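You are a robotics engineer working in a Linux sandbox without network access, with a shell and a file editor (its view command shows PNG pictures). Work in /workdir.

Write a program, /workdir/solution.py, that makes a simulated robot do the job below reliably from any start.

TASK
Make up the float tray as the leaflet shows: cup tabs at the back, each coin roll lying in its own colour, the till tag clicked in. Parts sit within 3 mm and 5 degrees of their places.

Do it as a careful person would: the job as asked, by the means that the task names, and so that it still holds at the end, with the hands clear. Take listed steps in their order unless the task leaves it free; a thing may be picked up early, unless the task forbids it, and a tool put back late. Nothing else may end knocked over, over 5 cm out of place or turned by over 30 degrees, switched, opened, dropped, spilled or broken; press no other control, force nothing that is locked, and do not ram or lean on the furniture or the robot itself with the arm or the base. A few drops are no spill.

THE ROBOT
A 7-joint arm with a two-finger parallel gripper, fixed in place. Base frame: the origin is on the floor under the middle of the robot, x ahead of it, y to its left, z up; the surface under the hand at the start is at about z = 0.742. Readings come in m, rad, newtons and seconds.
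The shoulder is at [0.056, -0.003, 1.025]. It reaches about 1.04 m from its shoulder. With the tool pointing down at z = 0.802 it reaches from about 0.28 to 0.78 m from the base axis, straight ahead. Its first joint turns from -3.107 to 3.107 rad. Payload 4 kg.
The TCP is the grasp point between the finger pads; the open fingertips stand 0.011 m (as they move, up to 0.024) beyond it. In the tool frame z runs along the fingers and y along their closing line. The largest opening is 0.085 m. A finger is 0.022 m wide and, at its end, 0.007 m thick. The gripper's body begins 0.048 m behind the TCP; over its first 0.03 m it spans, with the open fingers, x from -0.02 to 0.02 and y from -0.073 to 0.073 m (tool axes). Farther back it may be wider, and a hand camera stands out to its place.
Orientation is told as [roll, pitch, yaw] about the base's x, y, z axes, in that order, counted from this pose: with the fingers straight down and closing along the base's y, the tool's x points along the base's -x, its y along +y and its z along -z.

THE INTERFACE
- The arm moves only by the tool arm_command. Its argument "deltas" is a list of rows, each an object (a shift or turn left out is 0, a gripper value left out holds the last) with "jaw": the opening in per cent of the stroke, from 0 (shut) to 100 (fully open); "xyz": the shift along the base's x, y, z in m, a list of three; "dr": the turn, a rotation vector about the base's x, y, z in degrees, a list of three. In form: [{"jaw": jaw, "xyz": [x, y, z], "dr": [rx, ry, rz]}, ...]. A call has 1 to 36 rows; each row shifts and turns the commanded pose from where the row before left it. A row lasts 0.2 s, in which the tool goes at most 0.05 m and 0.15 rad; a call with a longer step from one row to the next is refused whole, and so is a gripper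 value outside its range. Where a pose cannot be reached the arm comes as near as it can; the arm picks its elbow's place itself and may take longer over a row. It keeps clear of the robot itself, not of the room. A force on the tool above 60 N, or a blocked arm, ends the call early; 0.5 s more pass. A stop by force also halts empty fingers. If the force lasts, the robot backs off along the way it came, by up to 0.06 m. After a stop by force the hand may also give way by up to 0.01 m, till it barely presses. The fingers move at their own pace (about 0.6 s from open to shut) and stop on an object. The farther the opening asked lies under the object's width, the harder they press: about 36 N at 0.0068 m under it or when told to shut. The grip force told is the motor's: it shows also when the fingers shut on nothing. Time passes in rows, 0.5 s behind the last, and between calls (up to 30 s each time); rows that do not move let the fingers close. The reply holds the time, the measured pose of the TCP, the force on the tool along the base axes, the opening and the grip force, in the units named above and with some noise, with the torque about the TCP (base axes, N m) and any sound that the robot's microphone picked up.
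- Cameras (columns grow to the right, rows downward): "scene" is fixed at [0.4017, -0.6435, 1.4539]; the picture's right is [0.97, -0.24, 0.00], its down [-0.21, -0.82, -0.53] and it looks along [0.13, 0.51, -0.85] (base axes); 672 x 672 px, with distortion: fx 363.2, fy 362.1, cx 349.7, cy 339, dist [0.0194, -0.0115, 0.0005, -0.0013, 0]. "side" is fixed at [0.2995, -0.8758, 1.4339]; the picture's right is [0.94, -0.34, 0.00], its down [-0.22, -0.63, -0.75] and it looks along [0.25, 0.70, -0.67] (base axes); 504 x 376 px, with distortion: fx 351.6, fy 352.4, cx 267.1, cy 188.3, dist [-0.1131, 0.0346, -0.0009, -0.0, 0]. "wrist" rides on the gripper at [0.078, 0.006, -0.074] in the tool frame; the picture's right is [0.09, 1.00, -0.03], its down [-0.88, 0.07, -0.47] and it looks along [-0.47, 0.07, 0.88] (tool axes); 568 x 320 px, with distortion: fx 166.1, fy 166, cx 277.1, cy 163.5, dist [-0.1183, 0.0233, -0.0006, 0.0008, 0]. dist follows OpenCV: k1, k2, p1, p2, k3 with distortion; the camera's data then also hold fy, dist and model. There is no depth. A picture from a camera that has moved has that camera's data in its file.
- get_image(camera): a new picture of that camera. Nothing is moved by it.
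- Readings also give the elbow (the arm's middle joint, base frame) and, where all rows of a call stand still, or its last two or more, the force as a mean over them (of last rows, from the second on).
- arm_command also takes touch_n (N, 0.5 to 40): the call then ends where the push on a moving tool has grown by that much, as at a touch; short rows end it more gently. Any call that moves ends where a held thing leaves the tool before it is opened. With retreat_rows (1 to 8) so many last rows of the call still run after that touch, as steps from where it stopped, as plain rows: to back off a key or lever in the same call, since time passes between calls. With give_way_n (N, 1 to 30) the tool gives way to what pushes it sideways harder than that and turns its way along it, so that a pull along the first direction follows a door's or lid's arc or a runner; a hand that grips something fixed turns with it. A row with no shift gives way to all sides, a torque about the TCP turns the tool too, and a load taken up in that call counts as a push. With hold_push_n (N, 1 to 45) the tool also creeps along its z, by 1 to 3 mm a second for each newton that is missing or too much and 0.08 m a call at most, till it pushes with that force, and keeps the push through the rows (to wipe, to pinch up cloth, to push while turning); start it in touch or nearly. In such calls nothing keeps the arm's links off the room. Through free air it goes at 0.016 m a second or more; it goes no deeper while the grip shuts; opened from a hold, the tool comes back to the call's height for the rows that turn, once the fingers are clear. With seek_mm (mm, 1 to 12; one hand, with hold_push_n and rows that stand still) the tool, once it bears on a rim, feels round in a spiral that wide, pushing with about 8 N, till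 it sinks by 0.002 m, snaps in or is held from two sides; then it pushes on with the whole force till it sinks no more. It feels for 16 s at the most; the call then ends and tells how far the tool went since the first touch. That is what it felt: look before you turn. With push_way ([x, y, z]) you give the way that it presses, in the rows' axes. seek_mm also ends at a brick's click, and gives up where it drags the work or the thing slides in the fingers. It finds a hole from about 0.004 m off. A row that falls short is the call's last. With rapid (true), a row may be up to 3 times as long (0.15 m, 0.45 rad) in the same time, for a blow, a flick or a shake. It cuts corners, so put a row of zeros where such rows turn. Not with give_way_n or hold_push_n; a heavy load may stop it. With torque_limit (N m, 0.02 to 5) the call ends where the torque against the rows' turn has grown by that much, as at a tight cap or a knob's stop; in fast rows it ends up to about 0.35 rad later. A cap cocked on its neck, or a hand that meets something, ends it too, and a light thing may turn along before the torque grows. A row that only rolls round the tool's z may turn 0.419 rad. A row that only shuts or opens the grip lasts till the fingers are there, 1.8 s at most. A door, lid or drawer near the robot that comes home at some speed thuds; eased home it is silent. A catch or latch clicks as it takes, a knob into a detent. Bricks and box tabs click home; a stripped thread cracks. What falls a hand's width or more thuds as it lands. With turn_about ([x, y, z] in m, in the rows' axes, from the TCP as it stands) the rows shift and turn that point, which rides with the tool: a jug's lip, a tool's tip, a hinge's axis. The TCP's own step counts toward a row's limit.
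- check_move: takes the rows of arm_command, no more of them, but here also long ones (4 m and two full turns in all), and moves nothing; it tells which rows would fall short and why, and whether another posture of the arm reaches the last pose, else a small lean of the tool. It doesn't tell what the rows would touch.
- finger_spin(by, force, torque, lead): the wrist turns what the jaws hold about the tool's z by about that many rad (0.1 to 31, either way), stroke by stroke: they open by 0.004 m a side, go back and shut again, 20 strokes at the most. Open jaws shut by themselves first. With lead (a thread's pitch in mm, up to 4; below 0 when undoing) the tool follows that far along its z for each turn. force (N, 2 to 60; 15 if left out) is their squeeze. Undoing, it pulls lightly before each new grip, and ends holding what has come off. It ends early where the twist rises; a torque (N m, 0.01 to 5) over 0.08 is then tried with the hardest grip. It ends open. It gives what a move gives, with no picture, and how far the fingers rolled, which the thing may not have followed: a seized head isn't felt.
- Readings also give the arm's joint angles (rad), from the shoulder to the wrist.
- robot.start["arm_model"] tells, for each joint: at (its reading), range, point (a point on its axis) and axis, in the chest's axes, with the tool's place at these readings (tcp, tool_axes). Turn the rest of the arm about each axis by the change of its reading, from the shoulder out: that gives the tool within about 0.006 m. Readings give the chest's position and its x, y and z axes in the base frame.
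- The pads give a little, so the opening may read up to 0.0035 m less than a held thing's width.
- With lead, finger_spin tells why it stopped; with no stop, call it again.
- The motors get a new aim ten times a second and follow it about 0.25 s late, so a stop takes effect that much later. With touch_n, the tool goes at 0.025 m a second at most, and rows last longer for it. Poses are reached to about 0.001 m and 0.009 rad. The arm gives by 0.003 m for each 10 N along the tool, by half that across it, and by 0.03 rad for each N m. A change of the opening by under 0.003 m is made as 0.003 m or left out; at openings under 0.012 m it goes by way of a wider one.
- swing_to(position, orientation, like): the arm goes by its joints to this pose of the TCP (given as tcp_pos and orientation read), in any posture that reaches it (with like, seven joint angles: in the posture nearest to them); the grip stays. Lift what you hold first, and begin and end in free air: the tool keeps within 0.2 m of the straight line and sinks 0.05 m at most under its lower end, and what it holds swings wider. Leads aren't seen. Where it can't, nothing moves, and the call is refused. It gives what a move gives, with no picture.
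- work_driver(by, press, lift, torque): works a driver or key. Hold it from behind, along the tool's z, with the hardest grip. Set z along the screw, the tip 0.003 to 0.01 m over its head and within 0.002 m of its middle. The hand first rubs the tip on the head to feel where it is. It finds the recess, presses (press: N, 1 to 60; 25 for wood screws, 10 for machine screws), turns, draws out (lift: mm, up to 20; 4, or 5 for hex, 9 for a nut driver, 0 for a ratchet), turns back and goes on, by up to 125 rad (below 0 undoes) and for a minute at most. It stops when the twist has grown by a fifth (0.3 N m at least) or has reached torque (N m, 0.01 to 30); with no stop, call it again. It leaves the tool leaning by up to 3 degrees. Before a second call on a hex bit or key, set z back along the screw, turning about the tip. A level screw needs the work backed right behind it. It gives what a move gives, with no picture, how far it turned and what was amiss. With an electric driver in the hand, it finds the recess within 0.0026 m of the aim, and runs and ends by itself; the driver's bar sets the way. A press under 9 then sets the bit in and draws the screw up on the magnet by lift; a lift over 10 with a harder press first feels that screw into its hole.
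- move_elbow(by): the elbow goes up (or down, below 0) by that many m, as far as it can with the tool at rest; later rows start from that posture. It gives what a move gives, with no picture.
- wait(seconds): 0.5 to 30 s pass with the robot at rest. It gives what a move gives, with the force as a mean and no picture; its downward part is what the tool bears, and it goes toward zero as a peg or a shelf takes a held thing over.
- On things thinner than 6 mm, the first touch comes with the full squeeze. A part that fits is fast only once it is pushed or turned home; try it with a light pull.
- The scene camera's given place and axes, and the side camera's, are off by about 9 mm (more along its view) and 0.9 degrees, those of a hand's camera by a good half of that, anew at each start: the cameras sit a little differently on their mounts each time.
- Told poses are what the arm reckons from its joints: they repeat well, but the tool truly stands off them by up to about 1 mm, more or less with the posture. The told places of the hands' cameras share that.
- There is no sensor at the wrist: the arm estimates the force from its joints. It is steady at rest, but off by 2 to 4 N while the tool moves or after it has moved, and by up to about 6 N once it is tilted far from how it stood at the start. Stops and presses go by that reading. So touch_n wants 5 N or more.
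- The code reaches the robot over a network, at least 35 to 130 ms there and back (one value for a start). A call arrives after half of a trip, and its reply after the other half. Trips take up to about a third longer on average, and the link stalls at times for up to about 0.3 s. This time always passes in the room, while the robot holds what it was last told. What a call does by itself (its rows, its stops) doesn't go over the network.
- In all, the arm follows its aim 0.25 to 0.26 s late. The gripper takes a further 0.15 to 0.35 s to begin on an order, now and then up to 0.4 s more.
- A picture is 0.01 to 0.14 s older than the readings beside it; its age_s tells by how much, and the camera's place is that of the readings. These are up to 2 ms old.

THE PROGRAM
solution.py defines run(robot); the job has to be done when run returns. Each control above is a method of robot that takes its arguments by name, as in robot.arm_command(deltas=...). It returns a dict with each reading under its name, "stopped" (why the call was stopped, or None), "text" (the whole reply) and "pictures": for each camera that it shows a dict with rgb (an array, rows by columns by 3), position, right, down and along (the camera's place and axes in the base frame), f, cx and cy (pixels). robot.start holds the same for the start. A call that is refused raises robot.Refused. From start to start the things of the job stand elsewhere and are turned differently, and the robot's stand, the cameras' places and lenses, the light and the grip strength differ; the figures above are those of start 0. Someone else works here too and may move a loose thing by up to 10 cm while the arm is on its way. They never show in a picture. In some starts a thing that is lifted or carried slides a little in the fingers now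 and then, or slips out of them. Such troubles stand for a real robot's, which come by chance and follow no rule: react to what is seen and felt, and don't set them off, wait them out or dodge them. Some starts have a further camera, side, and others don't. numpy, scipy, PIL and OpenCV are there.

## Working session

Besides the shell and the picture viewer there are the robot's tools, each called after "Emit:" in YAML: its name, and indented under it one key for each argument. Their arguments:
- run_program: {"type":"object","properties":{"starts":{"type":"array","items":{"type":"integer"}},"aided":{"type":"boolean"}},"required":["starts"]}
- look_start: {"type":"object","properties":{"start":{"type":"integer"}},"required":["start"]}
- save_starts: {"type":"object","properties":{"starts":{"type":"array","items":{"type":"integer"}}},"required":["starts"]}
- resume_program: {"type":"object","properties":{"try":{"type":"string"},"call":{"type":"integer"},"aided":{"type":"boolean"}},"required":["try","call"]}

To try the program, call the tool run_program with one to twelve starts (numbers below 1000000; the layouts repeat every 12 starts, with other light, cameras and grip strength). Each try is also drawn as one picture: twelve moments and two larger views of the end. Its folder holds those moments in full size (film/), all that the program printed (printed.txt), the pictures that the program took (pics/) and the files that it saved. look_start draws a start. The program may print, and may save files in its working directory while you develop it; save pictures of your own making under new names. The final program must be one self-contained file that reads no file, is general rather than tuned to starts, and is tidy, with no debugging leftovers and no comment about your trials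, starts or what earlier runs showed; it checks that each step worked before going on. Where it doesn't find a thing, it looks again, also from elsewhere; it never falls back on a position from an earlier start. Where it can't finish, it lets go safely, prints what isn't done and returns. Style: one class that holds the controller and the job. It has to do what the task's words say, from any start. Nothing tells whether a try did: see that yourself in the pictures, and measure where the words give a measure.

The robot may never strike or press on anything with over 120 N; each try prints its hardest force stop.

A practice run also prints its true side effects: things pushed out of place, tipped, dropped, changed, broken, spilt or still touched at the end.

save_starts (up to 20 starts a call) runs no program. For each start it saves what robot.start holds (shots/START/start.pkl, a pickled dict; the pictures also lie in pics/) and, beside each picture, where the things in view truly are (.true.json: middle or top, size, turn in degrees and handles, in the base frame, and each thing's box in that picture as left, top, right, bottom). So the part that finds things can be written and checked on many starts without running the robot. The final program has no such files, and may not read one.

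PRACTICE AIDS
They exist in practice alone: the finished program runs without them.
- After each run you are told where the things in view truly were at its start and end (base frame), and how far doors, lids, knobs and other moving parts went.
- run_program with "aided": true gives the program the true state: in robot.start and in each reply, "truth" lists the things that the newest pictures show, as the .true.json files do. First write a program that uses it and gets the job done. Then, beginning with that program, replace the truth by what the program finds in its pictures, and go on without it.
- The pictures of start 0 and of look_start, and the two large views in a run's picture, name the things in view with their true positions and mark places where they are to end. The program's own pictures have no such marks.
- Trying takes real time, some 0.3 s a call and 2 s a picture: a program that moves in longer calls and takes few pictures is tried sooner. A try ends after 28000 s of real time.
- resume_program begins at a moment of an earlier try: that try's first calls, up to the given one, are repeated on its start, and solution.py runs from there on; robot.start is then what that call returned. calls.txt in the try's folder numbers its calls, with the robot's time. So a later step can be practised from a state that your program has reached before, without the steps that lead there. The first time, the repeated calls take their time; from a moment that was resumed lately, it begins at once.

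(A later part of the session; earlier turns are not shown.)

```bash
cd /workdir && wc -l main.py dev.py
```

```text
  947 main.py
   69 dev.py
 1016 total
```

```bash
cd /workdir && sed -n 1,420p main.py
```

```text
"""Makes up the float tray in the leaflet's order: dividers, note bundles, cups, coin rolls, till tag.

Things are found by colour in the hand camera's pictures and then placed exactly by fitting their outlines.
Poses are 4x4 matrices. Shapes are given in nominal millimetres; the kit's true scale is measured on the tray.
The tray's x runs to its back, its y to its left; a cup's x runs to its tab, the tag's x away from its label.
"""
from types import SimpleNamespace as Record

import cv2
import numpy as np
from scipy.spatial.transform import Rotation

MM = 0.001
TABLE_ABOUT = 0.742
TABLE_TINT = np.array([0.93, 1.0, 0.92], np.float32)
FINGERTIP = 0.024
SHOULDER = np.array([0.06, 0.0, 1.025])
HAND_LENGTH = 0.31
WRIST_REACH = 0.724
DOWN = np.diag([-1.0, 1.0, -1.0, 1.0])
WORK_AREA = (0.24, 0.92, -0.78, 0.66)
SURVEY = [(0.60, -0.05, 0.36), (0.55, -0.42, 0.33), (0.68, 0.22, 0.32), (0.50, 0.32, 0.32)]

# lowest hue, highest hue, least saturation
COLOURS = {
    "purple": (248, 295, 0.25), "red": (-13, 12, 0.35), "yellow": (34, 62, 0.42),
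    "green": (95, 160, 0.25), "blue": (203, 245, 0.30), "orange": (12, 34, 0.50),
    "teal": (158, 203, 0.20), "brown": (10, 38, 0.30), "violet": (245, 295, 0.20),
    "pink": (-45, -5, 0.17), "wood": (2, 42, 0.17),
}


# ---------------------------------------------------------------- geometry

def shift(x=0.0, y=0.0, z=0.0):
    pose = np.eye(4)
    pose[:3, 3] = x, y, z
    return pose


def turn(x=0.0, y=0.0, z=0.0):
    pose = np.eye(4)
    pose[:3, :3] = cv2.Rodrigues(np.array([x, y, z], float))[0]
    return pose


def nudge(six):
    return shift(*six[:3]) @ turn(*six[3:6])


def zoom(factor):
    return np.diag([factor, factor, factor, 1.0])


def inverse(pose):
    return np.linalg.inv(pose)


def apply(pose, points):
    return np.asarray(points) @ pose[:3, :3].T + pose[:3, 3]


def rotvec(pose):
    return Rotation.from_matrix(pose[:3, :3]).as_rotvec()


def heading(pose):
    return np.arctan2(pose[1, 0], pose[0, 0])


def bearing(pose):
    return np.arctan2(pose[1, 3] - SHOULDER[1], pose[0, 3] - SHOULDER[0])


def at_height(pose, z):
    return shift(z=z - pose[2, 3]) @ pose


def split_tool(pose):
    """A tool pose as x, y, z, two tilts and a yaw that is unwound to lie in the last joint's range."""
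    axis = np.cross([0, 0, -1], pose[:3, 2])
    tilt = axis * np.arccos(np.clip(-pose[2, 2], -1, 1)) / max(np.linalg.norm(axis), 1e-9)
    yaw = heading(turn(*-tilt) @ pose @ DOWN)
    return np.array([*pose[:3, 3], *tilt[:2], bearing(pose) + (yaw - bearing(pose)) % (2 * np.pi)])


def join_tool(six):
    return shift(*six[:3]) @ turn(*six[3:5]) @ turn(z=six[5]) @ DOWN


def wrist_twist(pose):
    """How far the last joint stands from the middle of its range at this tool pose."""
    return abs(split_tool(pose)[5] - bearing(pose) - np.pi)


def within_reach(pose):
    return np.linalg.norm(apply(pose, [0, 0, -HAND_LENGTH]) - SHOULDER) < WRIST_REACH


def lean_to_reach(pose):
    """The tool pose, leant outward about its TCP as far as the arm needs."""
    axis = np.array([np.sin(bearing(pose)), -np.cos(bearing(pose)), 0])
    leant = [pose @ turn(*pose[:3, :3].T @ axis * angle) for angle in np.arange(0, 0.8, 0.02)]
    return next(filter(within_reach, leant), leant[-1])


def box(x0, x1, y0, y1, z0, z1):
    return np.array([[x, y, z] for x in (x0, x1) for y in (y0, y1) for z in (z0, z1)], float)


def slab(length, width, z0, z1):
    return box(-length / 2, length / 2, -width / 2, width / 2, z0, z1)


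def rounded(length, width, z, radius=4.5):
    angle = np.radians([0, 30, 60, 90])
    corner = np.stack([length / 2 + radius * (np.cos(angle) - 1), width / 2 + radius * (np.sin(angle) - 1),
                       np.full(4, z)], 1)
    return np.concatenate([corner * [i, j, 1] for i in (-1, 1) for j in (-1, 1)])


def cylinder(length, diameter):
    angle = np.linspace(0, 2 * np.pi, 32, endpoint=False)
    return np.array([[x, diameter / 2 * np.cos(a), diameter / 2 * (1 + np.sin(a))]
                     for x in (-length / 2, length / 2) for a in angle])


def crosses(origin, directions, corners):
    """Which rays pass through the upright box round these corners."""
    with np.errstate(divide="ignore", invalid="ignore"):
        a, b = (corners.min(0) - origin) / directions, (corners.max(0) - origin) / directions
    return np.maximum(np.minimum(a, b).max(-1), 0) < np.maximum(a, b).min(-1)


# ---------------------------------------------------------------- the kit

TRAY = [box(-83.5, 83.5, -34.4, 151.5, 0, 24), box(-83.5, 83.5, -151.5, -34.4, 0, 45),
        box(-98.5, -83.5, 35.3, 78.7, 0, 21.5)]
TRAY_FLOOR = 4.8
CUP_RIM = TRAY_FLOOR + 32
CELLS = {"purple": (41, 119), "red": (41, 57), "yellow": (41, -5),
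         "green": (-41, 119), "blue": (-41, 57), "orange": (-41, -5)}
LABELS = [slab(26, 38, 5, 5.01) + [x, y, 0] for x, y in CELLS.values()]
SLOTS = [-64, -93, -122]
# length, height, place in the tray
BUNDLES = {"teal": (125, 65, -49.9), "brown": (132, 69, -78.5), "violet": (139, 73, -107.5), "pink": (130, 68, -136.2)}
# length, diameter
ROLLS = {"purple": (50, 28.4), "red": (56, 23.4), "yellow": (53, 27.3),
         "green": (51, 21.4), "blue": (55, 24.5), "orange": (51, 25.9)}


def kit():
    """The parts in the leaflet's order.

    solids: convex pieces; rests: heights of the foot in the stand and on the table; goal: place in the tray;
    pinch: where the fingertips go; across: whether they close along the part's x; thick: the width gripped.
    """
    def part(**fields):
        return Record(**{"across": False, "two_way": True, "done": False, **fields})

    parts = [part(kind="divider", name=f"divider {i + 1}", colour=None, solids=[slab(159, 3, 0, 46)],
                  rests=[8], goal=(0, y, TRAY_FLOOR), pinch=(0, 0, 35.5), thick=3)
             for i, y in enumerate(SLOTS)]
    parts += [part(kind="bundle", name=f"{colour} bundle", colour=colour, solids=[slab(length, 14, 0, height)],
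                   rests=[8, 0], goal=(0, y, TRAY_FLOOR), pinch=(0, 0, height - 14.5), thick=14)
              for colour, (length, height, y) in BUNDLES.items()]
    cup = [np.concatenate([rounded(72.5, 51.5, 0), rounded(77, 57, 32)]), box(34.5, 38.5, -19, 19, 31, 50)]
    parts += [part(kind="cup", name=f"{colour} cup", colour=colour, solids=cup, rests=[0],
                   goal=(*cell, TRAY_FLOOR), pinch=(36.5, 0, 35), thick=4, across=True, two_way=False)
              for colour, cell in CELLS.items()]
    parts += [part(kind="roll", name=f"{colour} roll", colour=colour, solids=[cylinder(length, diameter)],
                   rests=[8, 0], goal=(*CELLS[colour], TRAY_FLOOR + 2.5), pinch=(0, 0, diameter / 2 - 4),
                   thick=diameter)
              for colour, (length, diameter) in ROLLS.items()]
    parts.append(part(kind="tag", name="till tag", colour=None, solids=[slab(8, 36, 0, 48)], rests=[8],
                      goal=(-91.3, 57, 5.5), pinch=(0, 0, 33), thick=36))
    for each in parts:
        each.size = np.ptp(np.concatenate(each.solids), axis=0)
    return parts


# ---------------------------------------------------------------- pictures

def distort(lens, flat):
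    k1, k2, p1, p2, k3 = lens.dist
    x, y = flat[..., 0], flat[..., 1]
    r2 = x * x + y * y
    k = 1 + r2 * (k1 + r2 * (k2 + r2 * k3))
    return np.stack([x * k + 2 * p1 * x * y + p2 * (r2 + 2 * x * x),
                     y * k + p1 * (r2 + 2 * y * y) + 2 * p2 * x * y], -1)


def flatten(points):
    return np.clip(points[..., :2] / np.maximum(points[..., 2:], 1e-3), -50, 50)


def project(lens, points):
    """Pixels of points that are given in the camera's frame."""
    return distort(lens, flatten(points)) * lens.f + lens.centre


def make_lens(picture):
    rows, columns = picture["rgb"].shape[:2]
    lens = Record(f=np.array([picture["f"], picture.get("fy", picture["f"])]),
                  centre=np.array([picture["cx"], picture["cy"]]) - 0.5,
                  dist=np.array(picture.get("dist", np.zeros(5)), float))
    seen = (np.stack(np.meshgrid(np.arange(columns), np.arange(rows)), -1) - lens.centre) / lens.f
    flat = seen.copy()
    for _ in range(30):
        flat = np.clip(flat + 0.4 * (seen - distort(lens, flat)), -4, 4)
    lens.rays = np.concatenate([flat, np.ones_like(flat[..., :1])], -1).astype(np.float32)
    lens.sharp = np.zeros((rows, columns), bool)
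    lens.sharp[3:-3, 3:-3] = np.linalg.norm(flat[3:-3, 3:-3], axis=-1) < 1.7
    return lens


def camera_pose(picture):
    pose = shift(*picture["position"])
    pose[:3, :3] = Rotation.from_matrix(np.array([picture["right"], picture["down"], picture["along"]]).T).as_matrix()
    return pose


def tool_pose(reply):
    pose = shift(*reply["tcp_pos"])
    pose[:3, :3] = Rotation.from_euler("xyz", reply["orientation"]).as_matrix()
    return pose @ DOWN


def sample(image, pixels, mode=cv2.INTER_LINEAR):
    grid = np.clip(pixels, -9, 9000).astype(np.float32)
    values = cv2.remap(np.asarray(image, np.float32), grid.reshape(len(grid), -1, 2), None, mode)
    return values.reshape(grid.shape[:-1])


def coloured(view, colour):
    low, high, saturation = COLOURS[colour]
    return ((view.hue - low) % 360 < high - low) & (view.sat > saturation) & (view.sat * view.val > 0.08)


def purity(view, colour):
    """How much of this colour each pixel has; it falls off steeply at the edge of such a thing."""
    off = np.radians(view.hue - np.mean(COLOURS[colour][:2]))
    return (view.sat * view.val * np.maximum(np.cos(off) - 1.2 * abs(np.sin(off)), -0.3)).astype(np.float32)


def dark(view):
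    return (view.val < 0.5) & (view.sat * view.val < 0.12)


def bare(view):
    return (view.val > 0.5) & (view.sat < 0.22)


def grow(mask, pixels):
    return cv2.dilate(mask.astype(np.uint8), np.ones((2 * pixels + 1,) * 2, np.uint8)) > 0


def outline(lens, solids, to_camera, step=2.5):
    """Points along the outline of a group of convex solids, their pixels and the outward normals there."""
    pieces, hulls = [], []
    for number, solid in enumerate(solids):
        seen = apply(to_camera, solid)
        ring = cv2.convexHull(flatten(seen).astype(np.float32), returnPoints=False)[:, 0]
        hulls.append(flatten(seen)[ring])
        way = seen / np.linalg.norm(seen, axis=1, keepdims=True)
        for i, j in zip(ring, np.roll(ring, -1)):
            count = max(1, int(np.linalg.norm(way[i] - way[j]) * lens.f[0] / step))
            along = solid[j] - solid[i]
            pieces.append((solid[i] + (np.arange(count)[:, None] + 0.5) / count * along,
                           np.tile(along, (count, 1)), np.full(count, number)))
    points, along, owner = (np.concatenate(each) for each in zip(*pieces))
    flat = flatten(apply(to_camera, points))
    keep = np.ones(len(points), bool)
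    for number, hull in enumerate(hulls):
        side = np.roll(hull, -1, 0) - hull
        side /= np.linalg.norm(side, axis=1, keepdims=True) + 1e-12
        arm = flat[:, None] - hull
        inside = (side[:, 0] * arm[..., 1] - side[:, 1] * arm[..., 0]).min(1) > -1 / lens.f[0]
        keep &= ~inside | (owner == number)
    pixels = project(lens, apply(to_camera, points))
    tangent = project(lens, apply(to_camera, points + 1e-3 * along)) - pixels
    tangent /= np.linalg.norm(tangent, axis=1, keepdims=True) + 1e-12
    return points[keep], pixels[keep], (tangent[:, ::-1] * [1, -1])[keep]


def find_edges(sight, to_camera, reach):
    """Where the contrast falls most steeply within reach of each unhidden outline point."""
    view = sight.view
    points, pixels, normals = outline(view.lens, sight.solids, to_camera)
    clear = view.clear & ~getattr(sight, "hidden", np.False_)
    shown = sample(clear, pixels) > 0.99 if len(pixels) else np.zeros(0, bool)
    points, pixels, normals = points[shown], pixels[shown], normals[shown]
    if not len(points):
        return points, pixels, normals, 0
    steps = np.arange(-reach - 1, reach + 1.01, 0.5)
    lines = pixels[:, None] + steps[:, None] * normals[:, None]
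    aside = (normals[:, ::-1] * [-1, 1])[:, None]
    profile = sum(sample(sight.contrast, lines + k * aside, cv2.INTER_CUBIC) for k in (-1, 0, 1)) / 3
    fall = cv2.GaussianBlur(profile[:, :-2] - profile[:, 2:], (5, 1), 1.0)
    best = (fall[:, 1:-1] * np.exp(-0.4 * (steps[2:-2] / reach) ** 2)).argmax(1) + 1
    before, peak, after = (fall[np.arange(len(best)), best + k] for k in (-1, 0, 1))
    offset = steps[best + 1] + 0.25 * np.clip((before - after) / np.minimum(before - 2 * peak + after, -1e-9), -2, 2)
    found = pixels + offset[:, None] * normals
    good = (peak >= np.maximum(before, after)) & (peak > max(0.018, 0.25 * np.percentile(peak, 75)))
    good &= sample(clear, found) > 0.99
    if sight.ground is not None:
        good &= sample(sight.ground, found + 3 * normals) > 0.5
    return points[good], found[good], normals[good], len(points)


def align(sights, spread, reaches):
    """Fits outlines to pictures.

    Each sight's place(x) maps its solids into its camera; spread is how far each x may be expected to go.
    Returns x, the share of the unhidden outline that lies on an edge, and the number of such points.
    """
    spread = np.array(spread, float)
    count = len(spread)
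    state = np.zeros(count + len(sights))
    hits = shown = 0
    for reach in reaches:
        edges = [find_edges(sight, sight.place(state[:count] * spread), reach) for sight in sights]
        shown = sum(edge[3] for edge in edges)

        def misses(x):
            return np.concatenate([((project(sight.view.lens, apply(sight.place(x * spread), points)) - found)
                                    * normals).sum(1) for sight, (points, found, normals, _) in zip(sights, edges)])

        miss = misses(state[:count])
        if len(miss) < 6:
            return state[:count] * spread, 0.0, 0
        slopes = np.array([(misses(state[:count] + 1e-3 * unit) - miss) * 1e3 for unit in np.eye(count)]).T
        # blur moves the edges of each sight in or out by a fraction of a pixel
        blur = 0.25 * np.repeat(np.eye(len(sights)), [len(edge[0]) for edge in edges], 0)
        miss, slopes = miss + blur @ state[count:], np.hstack([slopes, blur])
        step = np.zeros(len(state))
        for k in range(10):
            weight = 1 / (1 + ((miss + slopes @ step) / max(0.5, reach / (1 + k))) ** 2)
            step = -np.linalg.solve(slopes.T @ (slopes * weight[:, None]) + np.eye(len(state)),
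                                    slopes.T @ (weight * miss) + state)
        state += step
        hits = int((abs(miss + slopes @ step) < 1.0).sum())
    return state[:count] * spread, hits / max(shown, 1), hits


def from_above(view, image, z, area, cell):
    """The image as it would lie on the level z, with zeros where it is hidden."""
    x, y = np.meshgrid(np.arange(area[0], area[1], cell), np.arange(area[2], area[3], cell), indexing="ij")
    points = apply(inverse(view.camera), np.stack([x, y, np.full_like(x, z)], -1))
    return sample(image * view.clear, project(view.lens, points))


def match(layers, area, cell, angles):
    """The best place and heading for a pattern.

    Each layer is a map and its patches (x0, x1, y0, y1, weight); a patch counts by the map's mean over it.
    """
    half = int(max(np.hypot(max(-p[0], p[1]), max(-p[2], p[3])) for _, patches in layers for p in patches) / cell) + 1
    x, y = np.mgrid[-half:half + 1, -half:half + 1] * cell
    best = (-np.inf, None)
    for angle in angles:
        u, v = x * np.cos(angle) + y * np.sin(angle), y * np.cos(angle) - x * np.sin(angle)
        score = 0
        for chart, patches in layers:
            kernel = 0
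            for x0, x1, y0, y1, weight in patches:
                cover = np.clip(np.minimum(np.minimum(u - x0, x1 - u), np.minimum(v - y0, y1 - v)) / cell + 0.5, 0, 1)
                kernel = kernel + weight * cover / cover.sum()
            score = score + cv2.filter2D(chart, -1, kernel.astype(np.float32), borderType=cv2.BORDER_CONSTANT)
        i, j = np.unravel_index(score.argmax(), score.shape)
        if score[i, j] > best[0]:
            best = (float(score[i, j]), shift(area[0] + i * cell, area[2] + j * cell) @ turn(z=angle))
    return best


def island(length, width, gap, rim):
    """Patches for a rectangle that stands out from what is round it."""
    a, b = length / 2, width / 2
    return [(-a, a, -b, b, 1.0), (a + gap, a + gap + rim, -b, b, -0.2), (-a - gap - rim, -a - gap, -b, b, -0.2),
            (-a, a, b + gap, b + gap + rim, -0.2), (-a, a, -b - gap - rim, -b - gap, -0.2)]


def around(pose, radius):
    return pose[0, 3] - radius, pose[0, 3] + radius, pose[1, 3] - radius, pose[1, 3] + radius


class FloatTrayJob:
    """The controller and the job."""

    def __init__(self, robot):
        self.robot = robot
        self.reply = robot.start
        self.tool = tool_pose(robot.start)
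        self.aim = self.tool.copy()
        picture = robot.start["pictures"]["wrist"]
        self.lens = make_lens(picture)
        self.told_mount = inverse(self.tool) @ camera_pose(picture)
        self.mount_error = np.eye(4)
        self.hand_masks = {}
        self.table = TABLE_ABOUT
        self.table_colour = None
        self.unit = MM
        self.tray = None
        self.overview = []
        self.parts = kit()
        self.emptied = []
        self.clicked = False
        self.carrying = None

    # ------------------------------------------------------------ moving

    def note(self, reply):
        self.reply, self.tool = reply, tool_pose(reply)
        self.clicked |= any(sound in reply["text"] for sound in ("snap", "click"))
        off = inverse(self.aim) @ self.tool
        if reply["stopped"] or np.linalg.norm(off[:3, 3]) > 0.004 or np.linalg.norm(rotvec(off)) > 0.03:
            self.aim = self.tool.copy()
            return False
        return True
```

```bash
cd /workdir && sed -n 420,700p main.py
```

```text
    def go(self, goal, step=0.045, opening=None, **guards):
        """Moves the tool in a straight line; tells whether it arrived."""
        start, end = split_tool(self.aim), split_tool(goal)
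        span = end - start
        count = max(np.linalg.norm(span[:3]) / step, (np.linalg.norm(span[3:5]) + abs(span[5])) / 0.14)
        paces = np.ones(max(1, int(np.ceil(count))))
        if step > 0.02:
            paces = np.concatenate([[0.4], paces, [0.4, 0.1, 0.0]])
        poses = [self.aim] + [join_tool(start + span * share) for share in np.cumsum(paces) / paces.sum()]
        rows = [{"xyz": (b[:3, 3] - a[:3, 3]).tolist(), "dr": np.degrees(rotvec(b @ inverse(a))).tolist()}
                for a, b in zip(poses, poses[1:])]
        if opening is not None:
            rows[0]["jaw"] = float(np.clip(opening / 0.085 * 100, 0, 100))
        for first in range(0, len(rows), 36):
            self.aim = poses[min(first + 36, len(rows))]
            if not self.note(self.robot.arm_command(deltas=rows[first:first + 36], **guards)):
                return False
        return True

    def settle(self, goal):
        """Goes to a nearby pose in free air and takes up what the arm has strayed from its aim."""
        arrived = self.go(goal, step=0.025)
        off = inverse(goal) @ self.tool
        if arrived and (np.linalg.norm(off[:3, 3]) > 0.0009 or np.linalg.norm(rotvec(off)) > 0.008):
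            self.aim = self.tool.copy()
            arrived = self.go(goal, step=0.025)
        return arrived

    def travel(self, goal, clearance=0.118, opening=None):
        """Rises to a free height, crosses, and comes down on the goal."""
        level = self.table + clearance
        if np.linalg.norm(split_tool(goal) - split_tool(self.aim)) < 0.04:
            return self.go(goal, opening=opening)
        if self.aim[2, 3] < level - 0.005 and not self.go(lean_to_reach(at_height(self.aim, level))):
            return False
        if not self.go(lean_to_reach(at_height(goal, max(level, goal[2, 3]))), opening=opening):
            return False
        return goal[2, 3] >= level - 1e-6 or self.go(goal)

    def jaws(self, opening):
        self.note(self.robot.arm_command(deltas=[{"jaw": float(np.clip(opening / 0.085 * 100, 0, 100))}]))

    def take_posture(self):
        """Brings the elbow up and the camera to the far side, where the wrist can turn either way."""
        position = [0.48, 0.0, self.table + 0.28]
        self.aim = join_tool([*position, 0, 0, np.pi])
        try:
            self.note(self.robot.swing_to(position=position, orientation=[0, 0, np.pi],
                                          like=[0, 0.3, 0, 1.6, 0, 1.25, 0]))
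        except self.robot.Refused:
            goal, self.aim = self.aim, self.tool.copy()
            self.go(goal)

    # ------------------------------------------------------------ looking

    def hand_mask(self):
        half = round(self.reply["gripper_width"] / 2, 3)
        if half not in self.hand_masks:
            tip = np.sqrt(0.0575 ** 2 - (half - 0.0057) ** 2) - 0.033
            finger = box(-0.013, 0.013, half - 0.002, half + 0.014, tip - 0.05, tip + 0.002)
            body = box(-0.022, 0.022, -0.078, 0.078, -0.2, tip - 0.06)
            knuckle = box(-0.021, 0.021, half - 0.004, half + 0.037, tip - 0.07, tip - 0.04)
            mount = self.told_mount @ self.mount_error
            rays = self.lens.rays @ mount[:3, :3].T.astype(np.float32)
            self.hand_masks[half] = np.any([crosses(mount[:3, 3], rays, piece) for piece in (
                finger, finger * [1, -1, 1], knuckle, knuckle * [1, -1, 1], body)], 0)
        return self.hand_masks[half]

    def look(self):
        """A picture from the hand, with its colours balanced on the table top."""
        picture = self.robot.get_image(camera="wrist")["pictures"]["wrist"]
        told = camera_pose(picture)
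        view = Record(lens=self.lens, told=told, camera=told @ self.mount_error,
                      tool=told @ inverse(self.told_mount), clear=self.lens.sharp & ~self.hand_mask())
        rgb = picture["rgb"].astype(np.float32) + 0.5
        spots = np.stack([from_above(view, layer, self.table, (0.28, 0.74, -0.6, 0.5), 0.006).ravel()
                          for layer in (*cv2.split(rgb), np.ones(rgb.shape[:2]))], 1)
        spots = spots[spots[:, 3] > 0.999, :3]
        if self.table_colour is None:
            self.table_colour = np.median(spots[spots[:, 1] >= np.percentile(spots[:, 1], 40)], 0)
        ratio = spots / self.table_colour
        spots = spots[(np.ptp(ratio, axis=1) < 0.14 * ratio[:, 1]) & (ratio[:, 1] > 0.7)]
        colour = np.median(spots, 0) if len(spots) > 150 else self.table_colour
        view.rgb = (rgb / colour * TABLE_TINT).astype(np.float32)
        view.hue, view.sat, view.val = cv2.split(cv2.cvtColor(view.rgb, cv2.COLOR_RGB2HSV))
        return view

    def look_down(self, x, y, height, yaw=0.0, lean=0.3):
        """Looks from this height over a spot, the camera standing out from the hand towards yaw."""
        for lean in np.arange(lean, 0.9, 0.05):
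            pose = turn(z=yaw + np.pi) @ turn(y=lean) @ DOWN
            pose = shift(*([x, y, self.table + height] - (pose @ self.told_mount @ self.mount_error)[:3, 3])) @ pose
            pose = at_height(pose, max(pose[2, 3], self.table + 0.118))
            if within_reach(pose):
                break
        self.travel(pose, opening=None if self.carrying else 0.085)
        return self.look()

    def survey(self):
        self.overview = [self.look_down(x, y, height, lean=0.35) for x, y, height in SURVEY]

    def sight(self, view, solids, contrast, pose, ground=None, pivot=np.eye(4), hidden=np.False_):
        """Solids to be fitted in a view; the fit moves them about the pivot, which is given in their own frame."""
        before, after = inverse(view.camera) @ pose @ pivot, inverse(pivot) @ zoom(self.unit)
        return Record(view=view, solids=solids, contrast=contrast, ground=ground, hidden=hidden,
                      place=lambda x: before @ nudge(x) @ after)

    def silhouette(self, view, solids, pose):
        mask = np.zeros(view.val.shape, np.uint8)
        for solid in solids:
            pixels = outline(view.lens, [solid], inverse(view.camera) @ pose @ zoom(self.unit))[1]
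            cv2.fillPoly(mask, [np.round(np.clip(pixels, -3000, 3000)).astype(np.int32)], 1)
        return mask > 0

    def scan(self, view, layers, area, cell, angles):
        """Matches layers of (image, nominal height, nominal patches) in the view as seen from above."""
        charts = [(from_above(view, image, self.table + height * self.unit, area, cell),
                   [(*np.multiply(patch[:4], self.unit), patch[4]) for patch in patches])
                  for image, height, patches in layers]
        score, pose = match(charts, area, cell, angles)
        return score, at_height(pose, self.table)

    # ------------------------------------------------------------ the tray

    def spot_tray(self, view):
        """The tray's pose and scale from one wide view, or None."""
        _, rough = self.scan(view, [(~bare(view), 32, island(167, 303, 14, 20)), (dark(view), 32, island(167, 303, 14, 20))],
                             WORK_AREA, 0.005, np.radians(np.arange(-90, 90, 3)))
        fits = []
        for pose in (rough, rough @ turn(z=np.pi)):
            sight = Record(view=view, solids=TRAY, contrast=-view.val ** 2, ground=bare(view),
                           place=lambda x, pose=pose: inverse(view.camera) @ pose @ nudge(x) @ zoom(self.unit * (1 + x[6])))
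            x, share, _ = align([sight], [0.02, 0.02, 1e-4, 1e-4, 1e-4, 0.1, 0.1], [9, 6, 4, 2, 2])
            fits.append((share, pose @ nudge(x), self.unit * (1 + x[6])))
        share, pose, unit = max(fits, key=lambda fit: fit[0])
        return (pose, unit) if share > 0.4 else None

    def calibrate(self):
        """Measures the tray, the kit's scale, the table's height and the camera's true seat from several sides."""
        found = next(filter(None, (self.spot_tray(self.look_down(*spot, lean=0.35)) for spot in SURVEY)), None)
        if found is None:
            return False
        self.tray, self.unit = found
        views = []
        for x, y, height, yaw, lean in [(0, 0, 0.30, 0, 0.45), (0, 0.10, 0.27, 1.5, 0.1), (0.03, 0.10, 0.21, 1.0, 0.2),
                                        (0.11, 0.04, 0.22, 0, -0.1), (0.03, -0.01, 0.21, -1.0, 0.2),
                                        (0, -0.05, 0.27, -1.6, 0.1)]:
            x, y, _ = apply(self.tray, [x, y, 0])
            views.append(self.look_down(x, y, height, np.sin(heading(self.tray)) + yaw, lean))
        sights = []
        for view in views:
            def place(x, view=view):
                return inverse(view.told @ nudge(x[7:])) @ self.tray @ nudge(x) @ zoom(self.unit * (1 + x[6]))
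            sights.append(Record(view=view, solids=TRAY, contrast=-view.val ** 2, ground=bare(view), place=place))
        spread = [0.02, 0.02, 0.02, 1e-5, 1e-5, 0.05, 0.08] + [0.005] * 3 + [0.01] * 3
        rough, _, _ = align(sights, spread, [14, 10, 6, 4, 3])
        for sight in sights:
            sight.place = lambda x, place=sight.place: place(x + rough)
        sights += [Record(view=sight.view, solids=LABELS, contrast=np.minimum(sight.view.val, 0.75) ** 2,
                          ground=dark(sight.view), place=sight.place) for sight in sights]
        x, share, _ = align(sights, spread, [2, 2, 2])
        if share < 0.4:
            return False
        x += rough
        self.tray, self.unit, self.mount_error = self.tray @ nudge(x), self.unit * (1 + x[6]), nudge(x[7:])
        self.table, self.hand_masks = self.tray[2, 3], {}
        return True

    def tray_shift(self, view):
        """How far this view shows the tray from where it was last seen, or None if it is not near there."""
        hidden = np.False_
        for part in self.parts:
            if part.done or part is self.carrying:
                pose = self.goal_of(part) if part.done else view.tool @ part.held
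                hidden = hidden | grow(self.silhouette(view, part.solids, pose), 1)
        sight = self.sight(view, TRAY, -view.val ** 2, self.tray, (view.val > 0.36) & (view.sat < 0.25), hidden=hidden)
        x, share, hits = align([sight], [0.001, 0.001, 1e-4, 1e-5, 1e-5, 0.008], [5, 3, 2])
        return x if share > 0.3 and hits > 12 else None

    def follow_tray(self, view):
        """Corrects the tray's pose by a view from above; tells whether it is still about where it was."""
        x = self.tray_shift(view)
        if x is not None:
            trust = 1.0 if np.hypot(*x[:2]) + 0.1 * abs(x[5]) > 0.002 else 0.3
            self.tray = at_height(self.tray @ nudge(trust * x), self.table)
        return x is not None

    def refind_tray(self):
        if self.follow_tray(self.look_down(*self.tray[:2, 3], 0.33, heading(self.tray))):
            return True
        for spot in [(*self.tray[:2, 3], 0.38)] + SURVEY:
            found = self.spot_tray(self.look_down(*spot))
            if found:
                self.tray = found[0]
                if self.follow_tray(self.look_down(*self.tray[:2, 3], 0.33, heading(self.tray))):
                    return True
        return False

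    def goal_of(self, part):
        return self.tray @ shift(*np.multiply(part.goal, self.unit))

    # ------------------------------------------------------------ finding parts

    def pattern(self, part, view, rest):
        """What the part looks like from above, as layers for scan."""
        length, width, height = part.size
        if part.kind == "divider":
            wood = coloured(view, "wood")
            flanks = [(-45, 45, 4, 14, 0.25), (-45, 45, -14, -4, 0.25), (47, 60, -14, 14, -0.3), (-60, -47, -14, 14, -0.3)]
            ridge = cv2.morphologyEx(view.rgb[..., 2], cv2.MORPH_TOPHAT, np.ones((15, 15), np.uint8)) > 0.18
            line = [(-42, 42, -1.5, 1.5, 1.0), (-42, 42, 4, 8, -0.5), (-42, 42, -8, -4, -0.5)]
            return [(wood, 26, flanks), (ridge, rest + height, line)]
        if part.kind == "tag":
            wood = coloured(view, "wood")
            holder = [(7, 22, -30, 30, 0.5), (-22, -7, -30, 30, 0.5)] + [(*p[:4], -0.5) for p in island(44, 60, 8, 14)[1:]]
            return [(wood, 22, holder), (wood, rest + height, [(-4, 4, -18, 18, -0.3)])]
        mask = coloured(view, part.colour)
        for other in self.parts:
            if other.done and other is not part:
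                mask &= ~self.silhouette(view, [slab(*(other.size[:2] + 8), 0, other.size[2])], self.goal_of(other))
        if part.kind == "bundle":
            ends = [(16, length / 2, -7, 7, 0.5), (-length / 2, -16, -7, 7, 0.5), (-12, 12, -7, 7, -0.4)]
            return [(mask, rest + height, ends + island(length, width, 2, 8)[1:])]
        if part.kind == "cup":
            return [(mask & (view.sat > 0.35), 30, island(length, width, 3, 10))]
        return [(mask, rest + height / 2, island(length, width, 2, 8))]

    def part_sight(self, part, view, pose, pivot=np.eye(4)):
        if part.kind == "roll" and np.linalg.norm((pose - self.goal_of(part))[:3, 3]) < 0.035:
            pale = view.rgb.min(2)
            crest = self.silhouette(view, [slab(30, 8, part.thick - 1, part.thick)], pose)
            return self.sight(view, part.solids, np.minimum(pale / np.percentile(pale[crest], 30), 1), pose, pivot=pivot)
        if part.colour:
            return self.sight(view, part.solids, purity(view, part.colour), pose, pivot=pivot)
        x, _, z = (inverse(pose) @ view.camera)[:3, 3]
        if part.kind == "tag" and abs(x) > 0.2 * z:
            label = box(4, 4.01, -16.5, 16.5, 19, 45) * [np.sign(x), 1, 1]
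            return self.sight(view, [label], -np.sqrt(view.rgb[..., 0]), pose, pivot=pivot)
        top = [slab(*part.size[:2], part.size[2] - 0.5, part.size[2])]
        return self.sight(view, top, view.rgb[..., 2], pose, ~bare(view), pivot, ~grow(~bare(view), 6))

    def between_bands(self, part, view, pose):
        """A roll's pose, moved along its axis to where its two white bands show."""
        slides = np.arange(-14, 14.1, 0.2)
        spots = np.array([[[slide + end * 0.38 * part.size[0] + beside, y, part.thick - 0.3]
                           for end in (-1, 1) for beside in (-3, 0, 3) for y in (-3, 0, 3)] for slide in slides])
        pixels = project(view.lens, apply(inverse(view.camera) @ pose @ zoom(self.unit), spots))
        ridges = sample(view.rgb.min(2), pixels, cv2.INTER_CUBIC).reshape(-1, 2, 3, 3).sum(3) @ [-1, 2, -1]
        return pose @ shift(x=slides[np.sqrt(np.maximum(ridges, 0)).sum(1).argmax()] * self.unit)

    def refine(self, part, views, pose, reaches=(6, 4, 2, 2)):
        """Fits an upright part to the views: its pose and the share of its outline that was found."""
        spread = [0.001 if part.kind == "divider" else 0.006, 0.006, 0.0005, 1e-5, 1e-5, 0.1]
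        x, share, hits = align([self.part_sight(part, view, pose) for view in views], spread, reaches)
        return pose @ nudge(x), share if hits > 9 else 0.0

    def inspect(self, part, hint):
        """Looks closely at a likely place; returns the part's pose and the views of it, or None."""
        for _ in range(3):
            yaw = (heading(hint) - bearing(hint) + np.pi / 2) % np.pi - np.pi / 2 + bearing(hint)
            view = self.look_down(*hint[:2, 3], 0.20, yaw)
            score, pose = self.scan(view, self.pattern(part, view, part.rests[0]), around(hint, 0.16), 0.0015,
                                    np.radians(np.arange(-90, 90, 2 if part.kind == "divider" else 4)))
            self.debug = score
            if score < (0.7 if part.kind == "divider" else 0.3):
                return None
            off, hint = inverse(pose) @ hint, pose
            if abs(off[1, 3]) < (0.006 if part.size[0] > 100 else 0.015) and abs(off[0, 3]) < 0.015:
                break
        ways = [pose] if part.kind != "cup" else [pose, pose @ turn(z=np.pi)]
        pose, share = max((self.refine(part, [view], way @ shift(z=part.rests[0] * self.unit)) for way in ways),
                          key=lambda fit: fit[1])
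        if share < 0.45:
            return None
        return (pose, [view]) if part.two_way else self.find_tab(part, pose, view)

    def find_tab(self, part, pose, first):
        """Looks along a cup, so that a tab at its far end stands out beyond its body."""
        ways = sorted([pose, pose @ turn(z=np.pi)], key=lambda way: -np.cos(heading(way) - bearing(way)))
        for way, other, lean in ((*ways, 0.55), (*ways[::-1], 0.0)):
```

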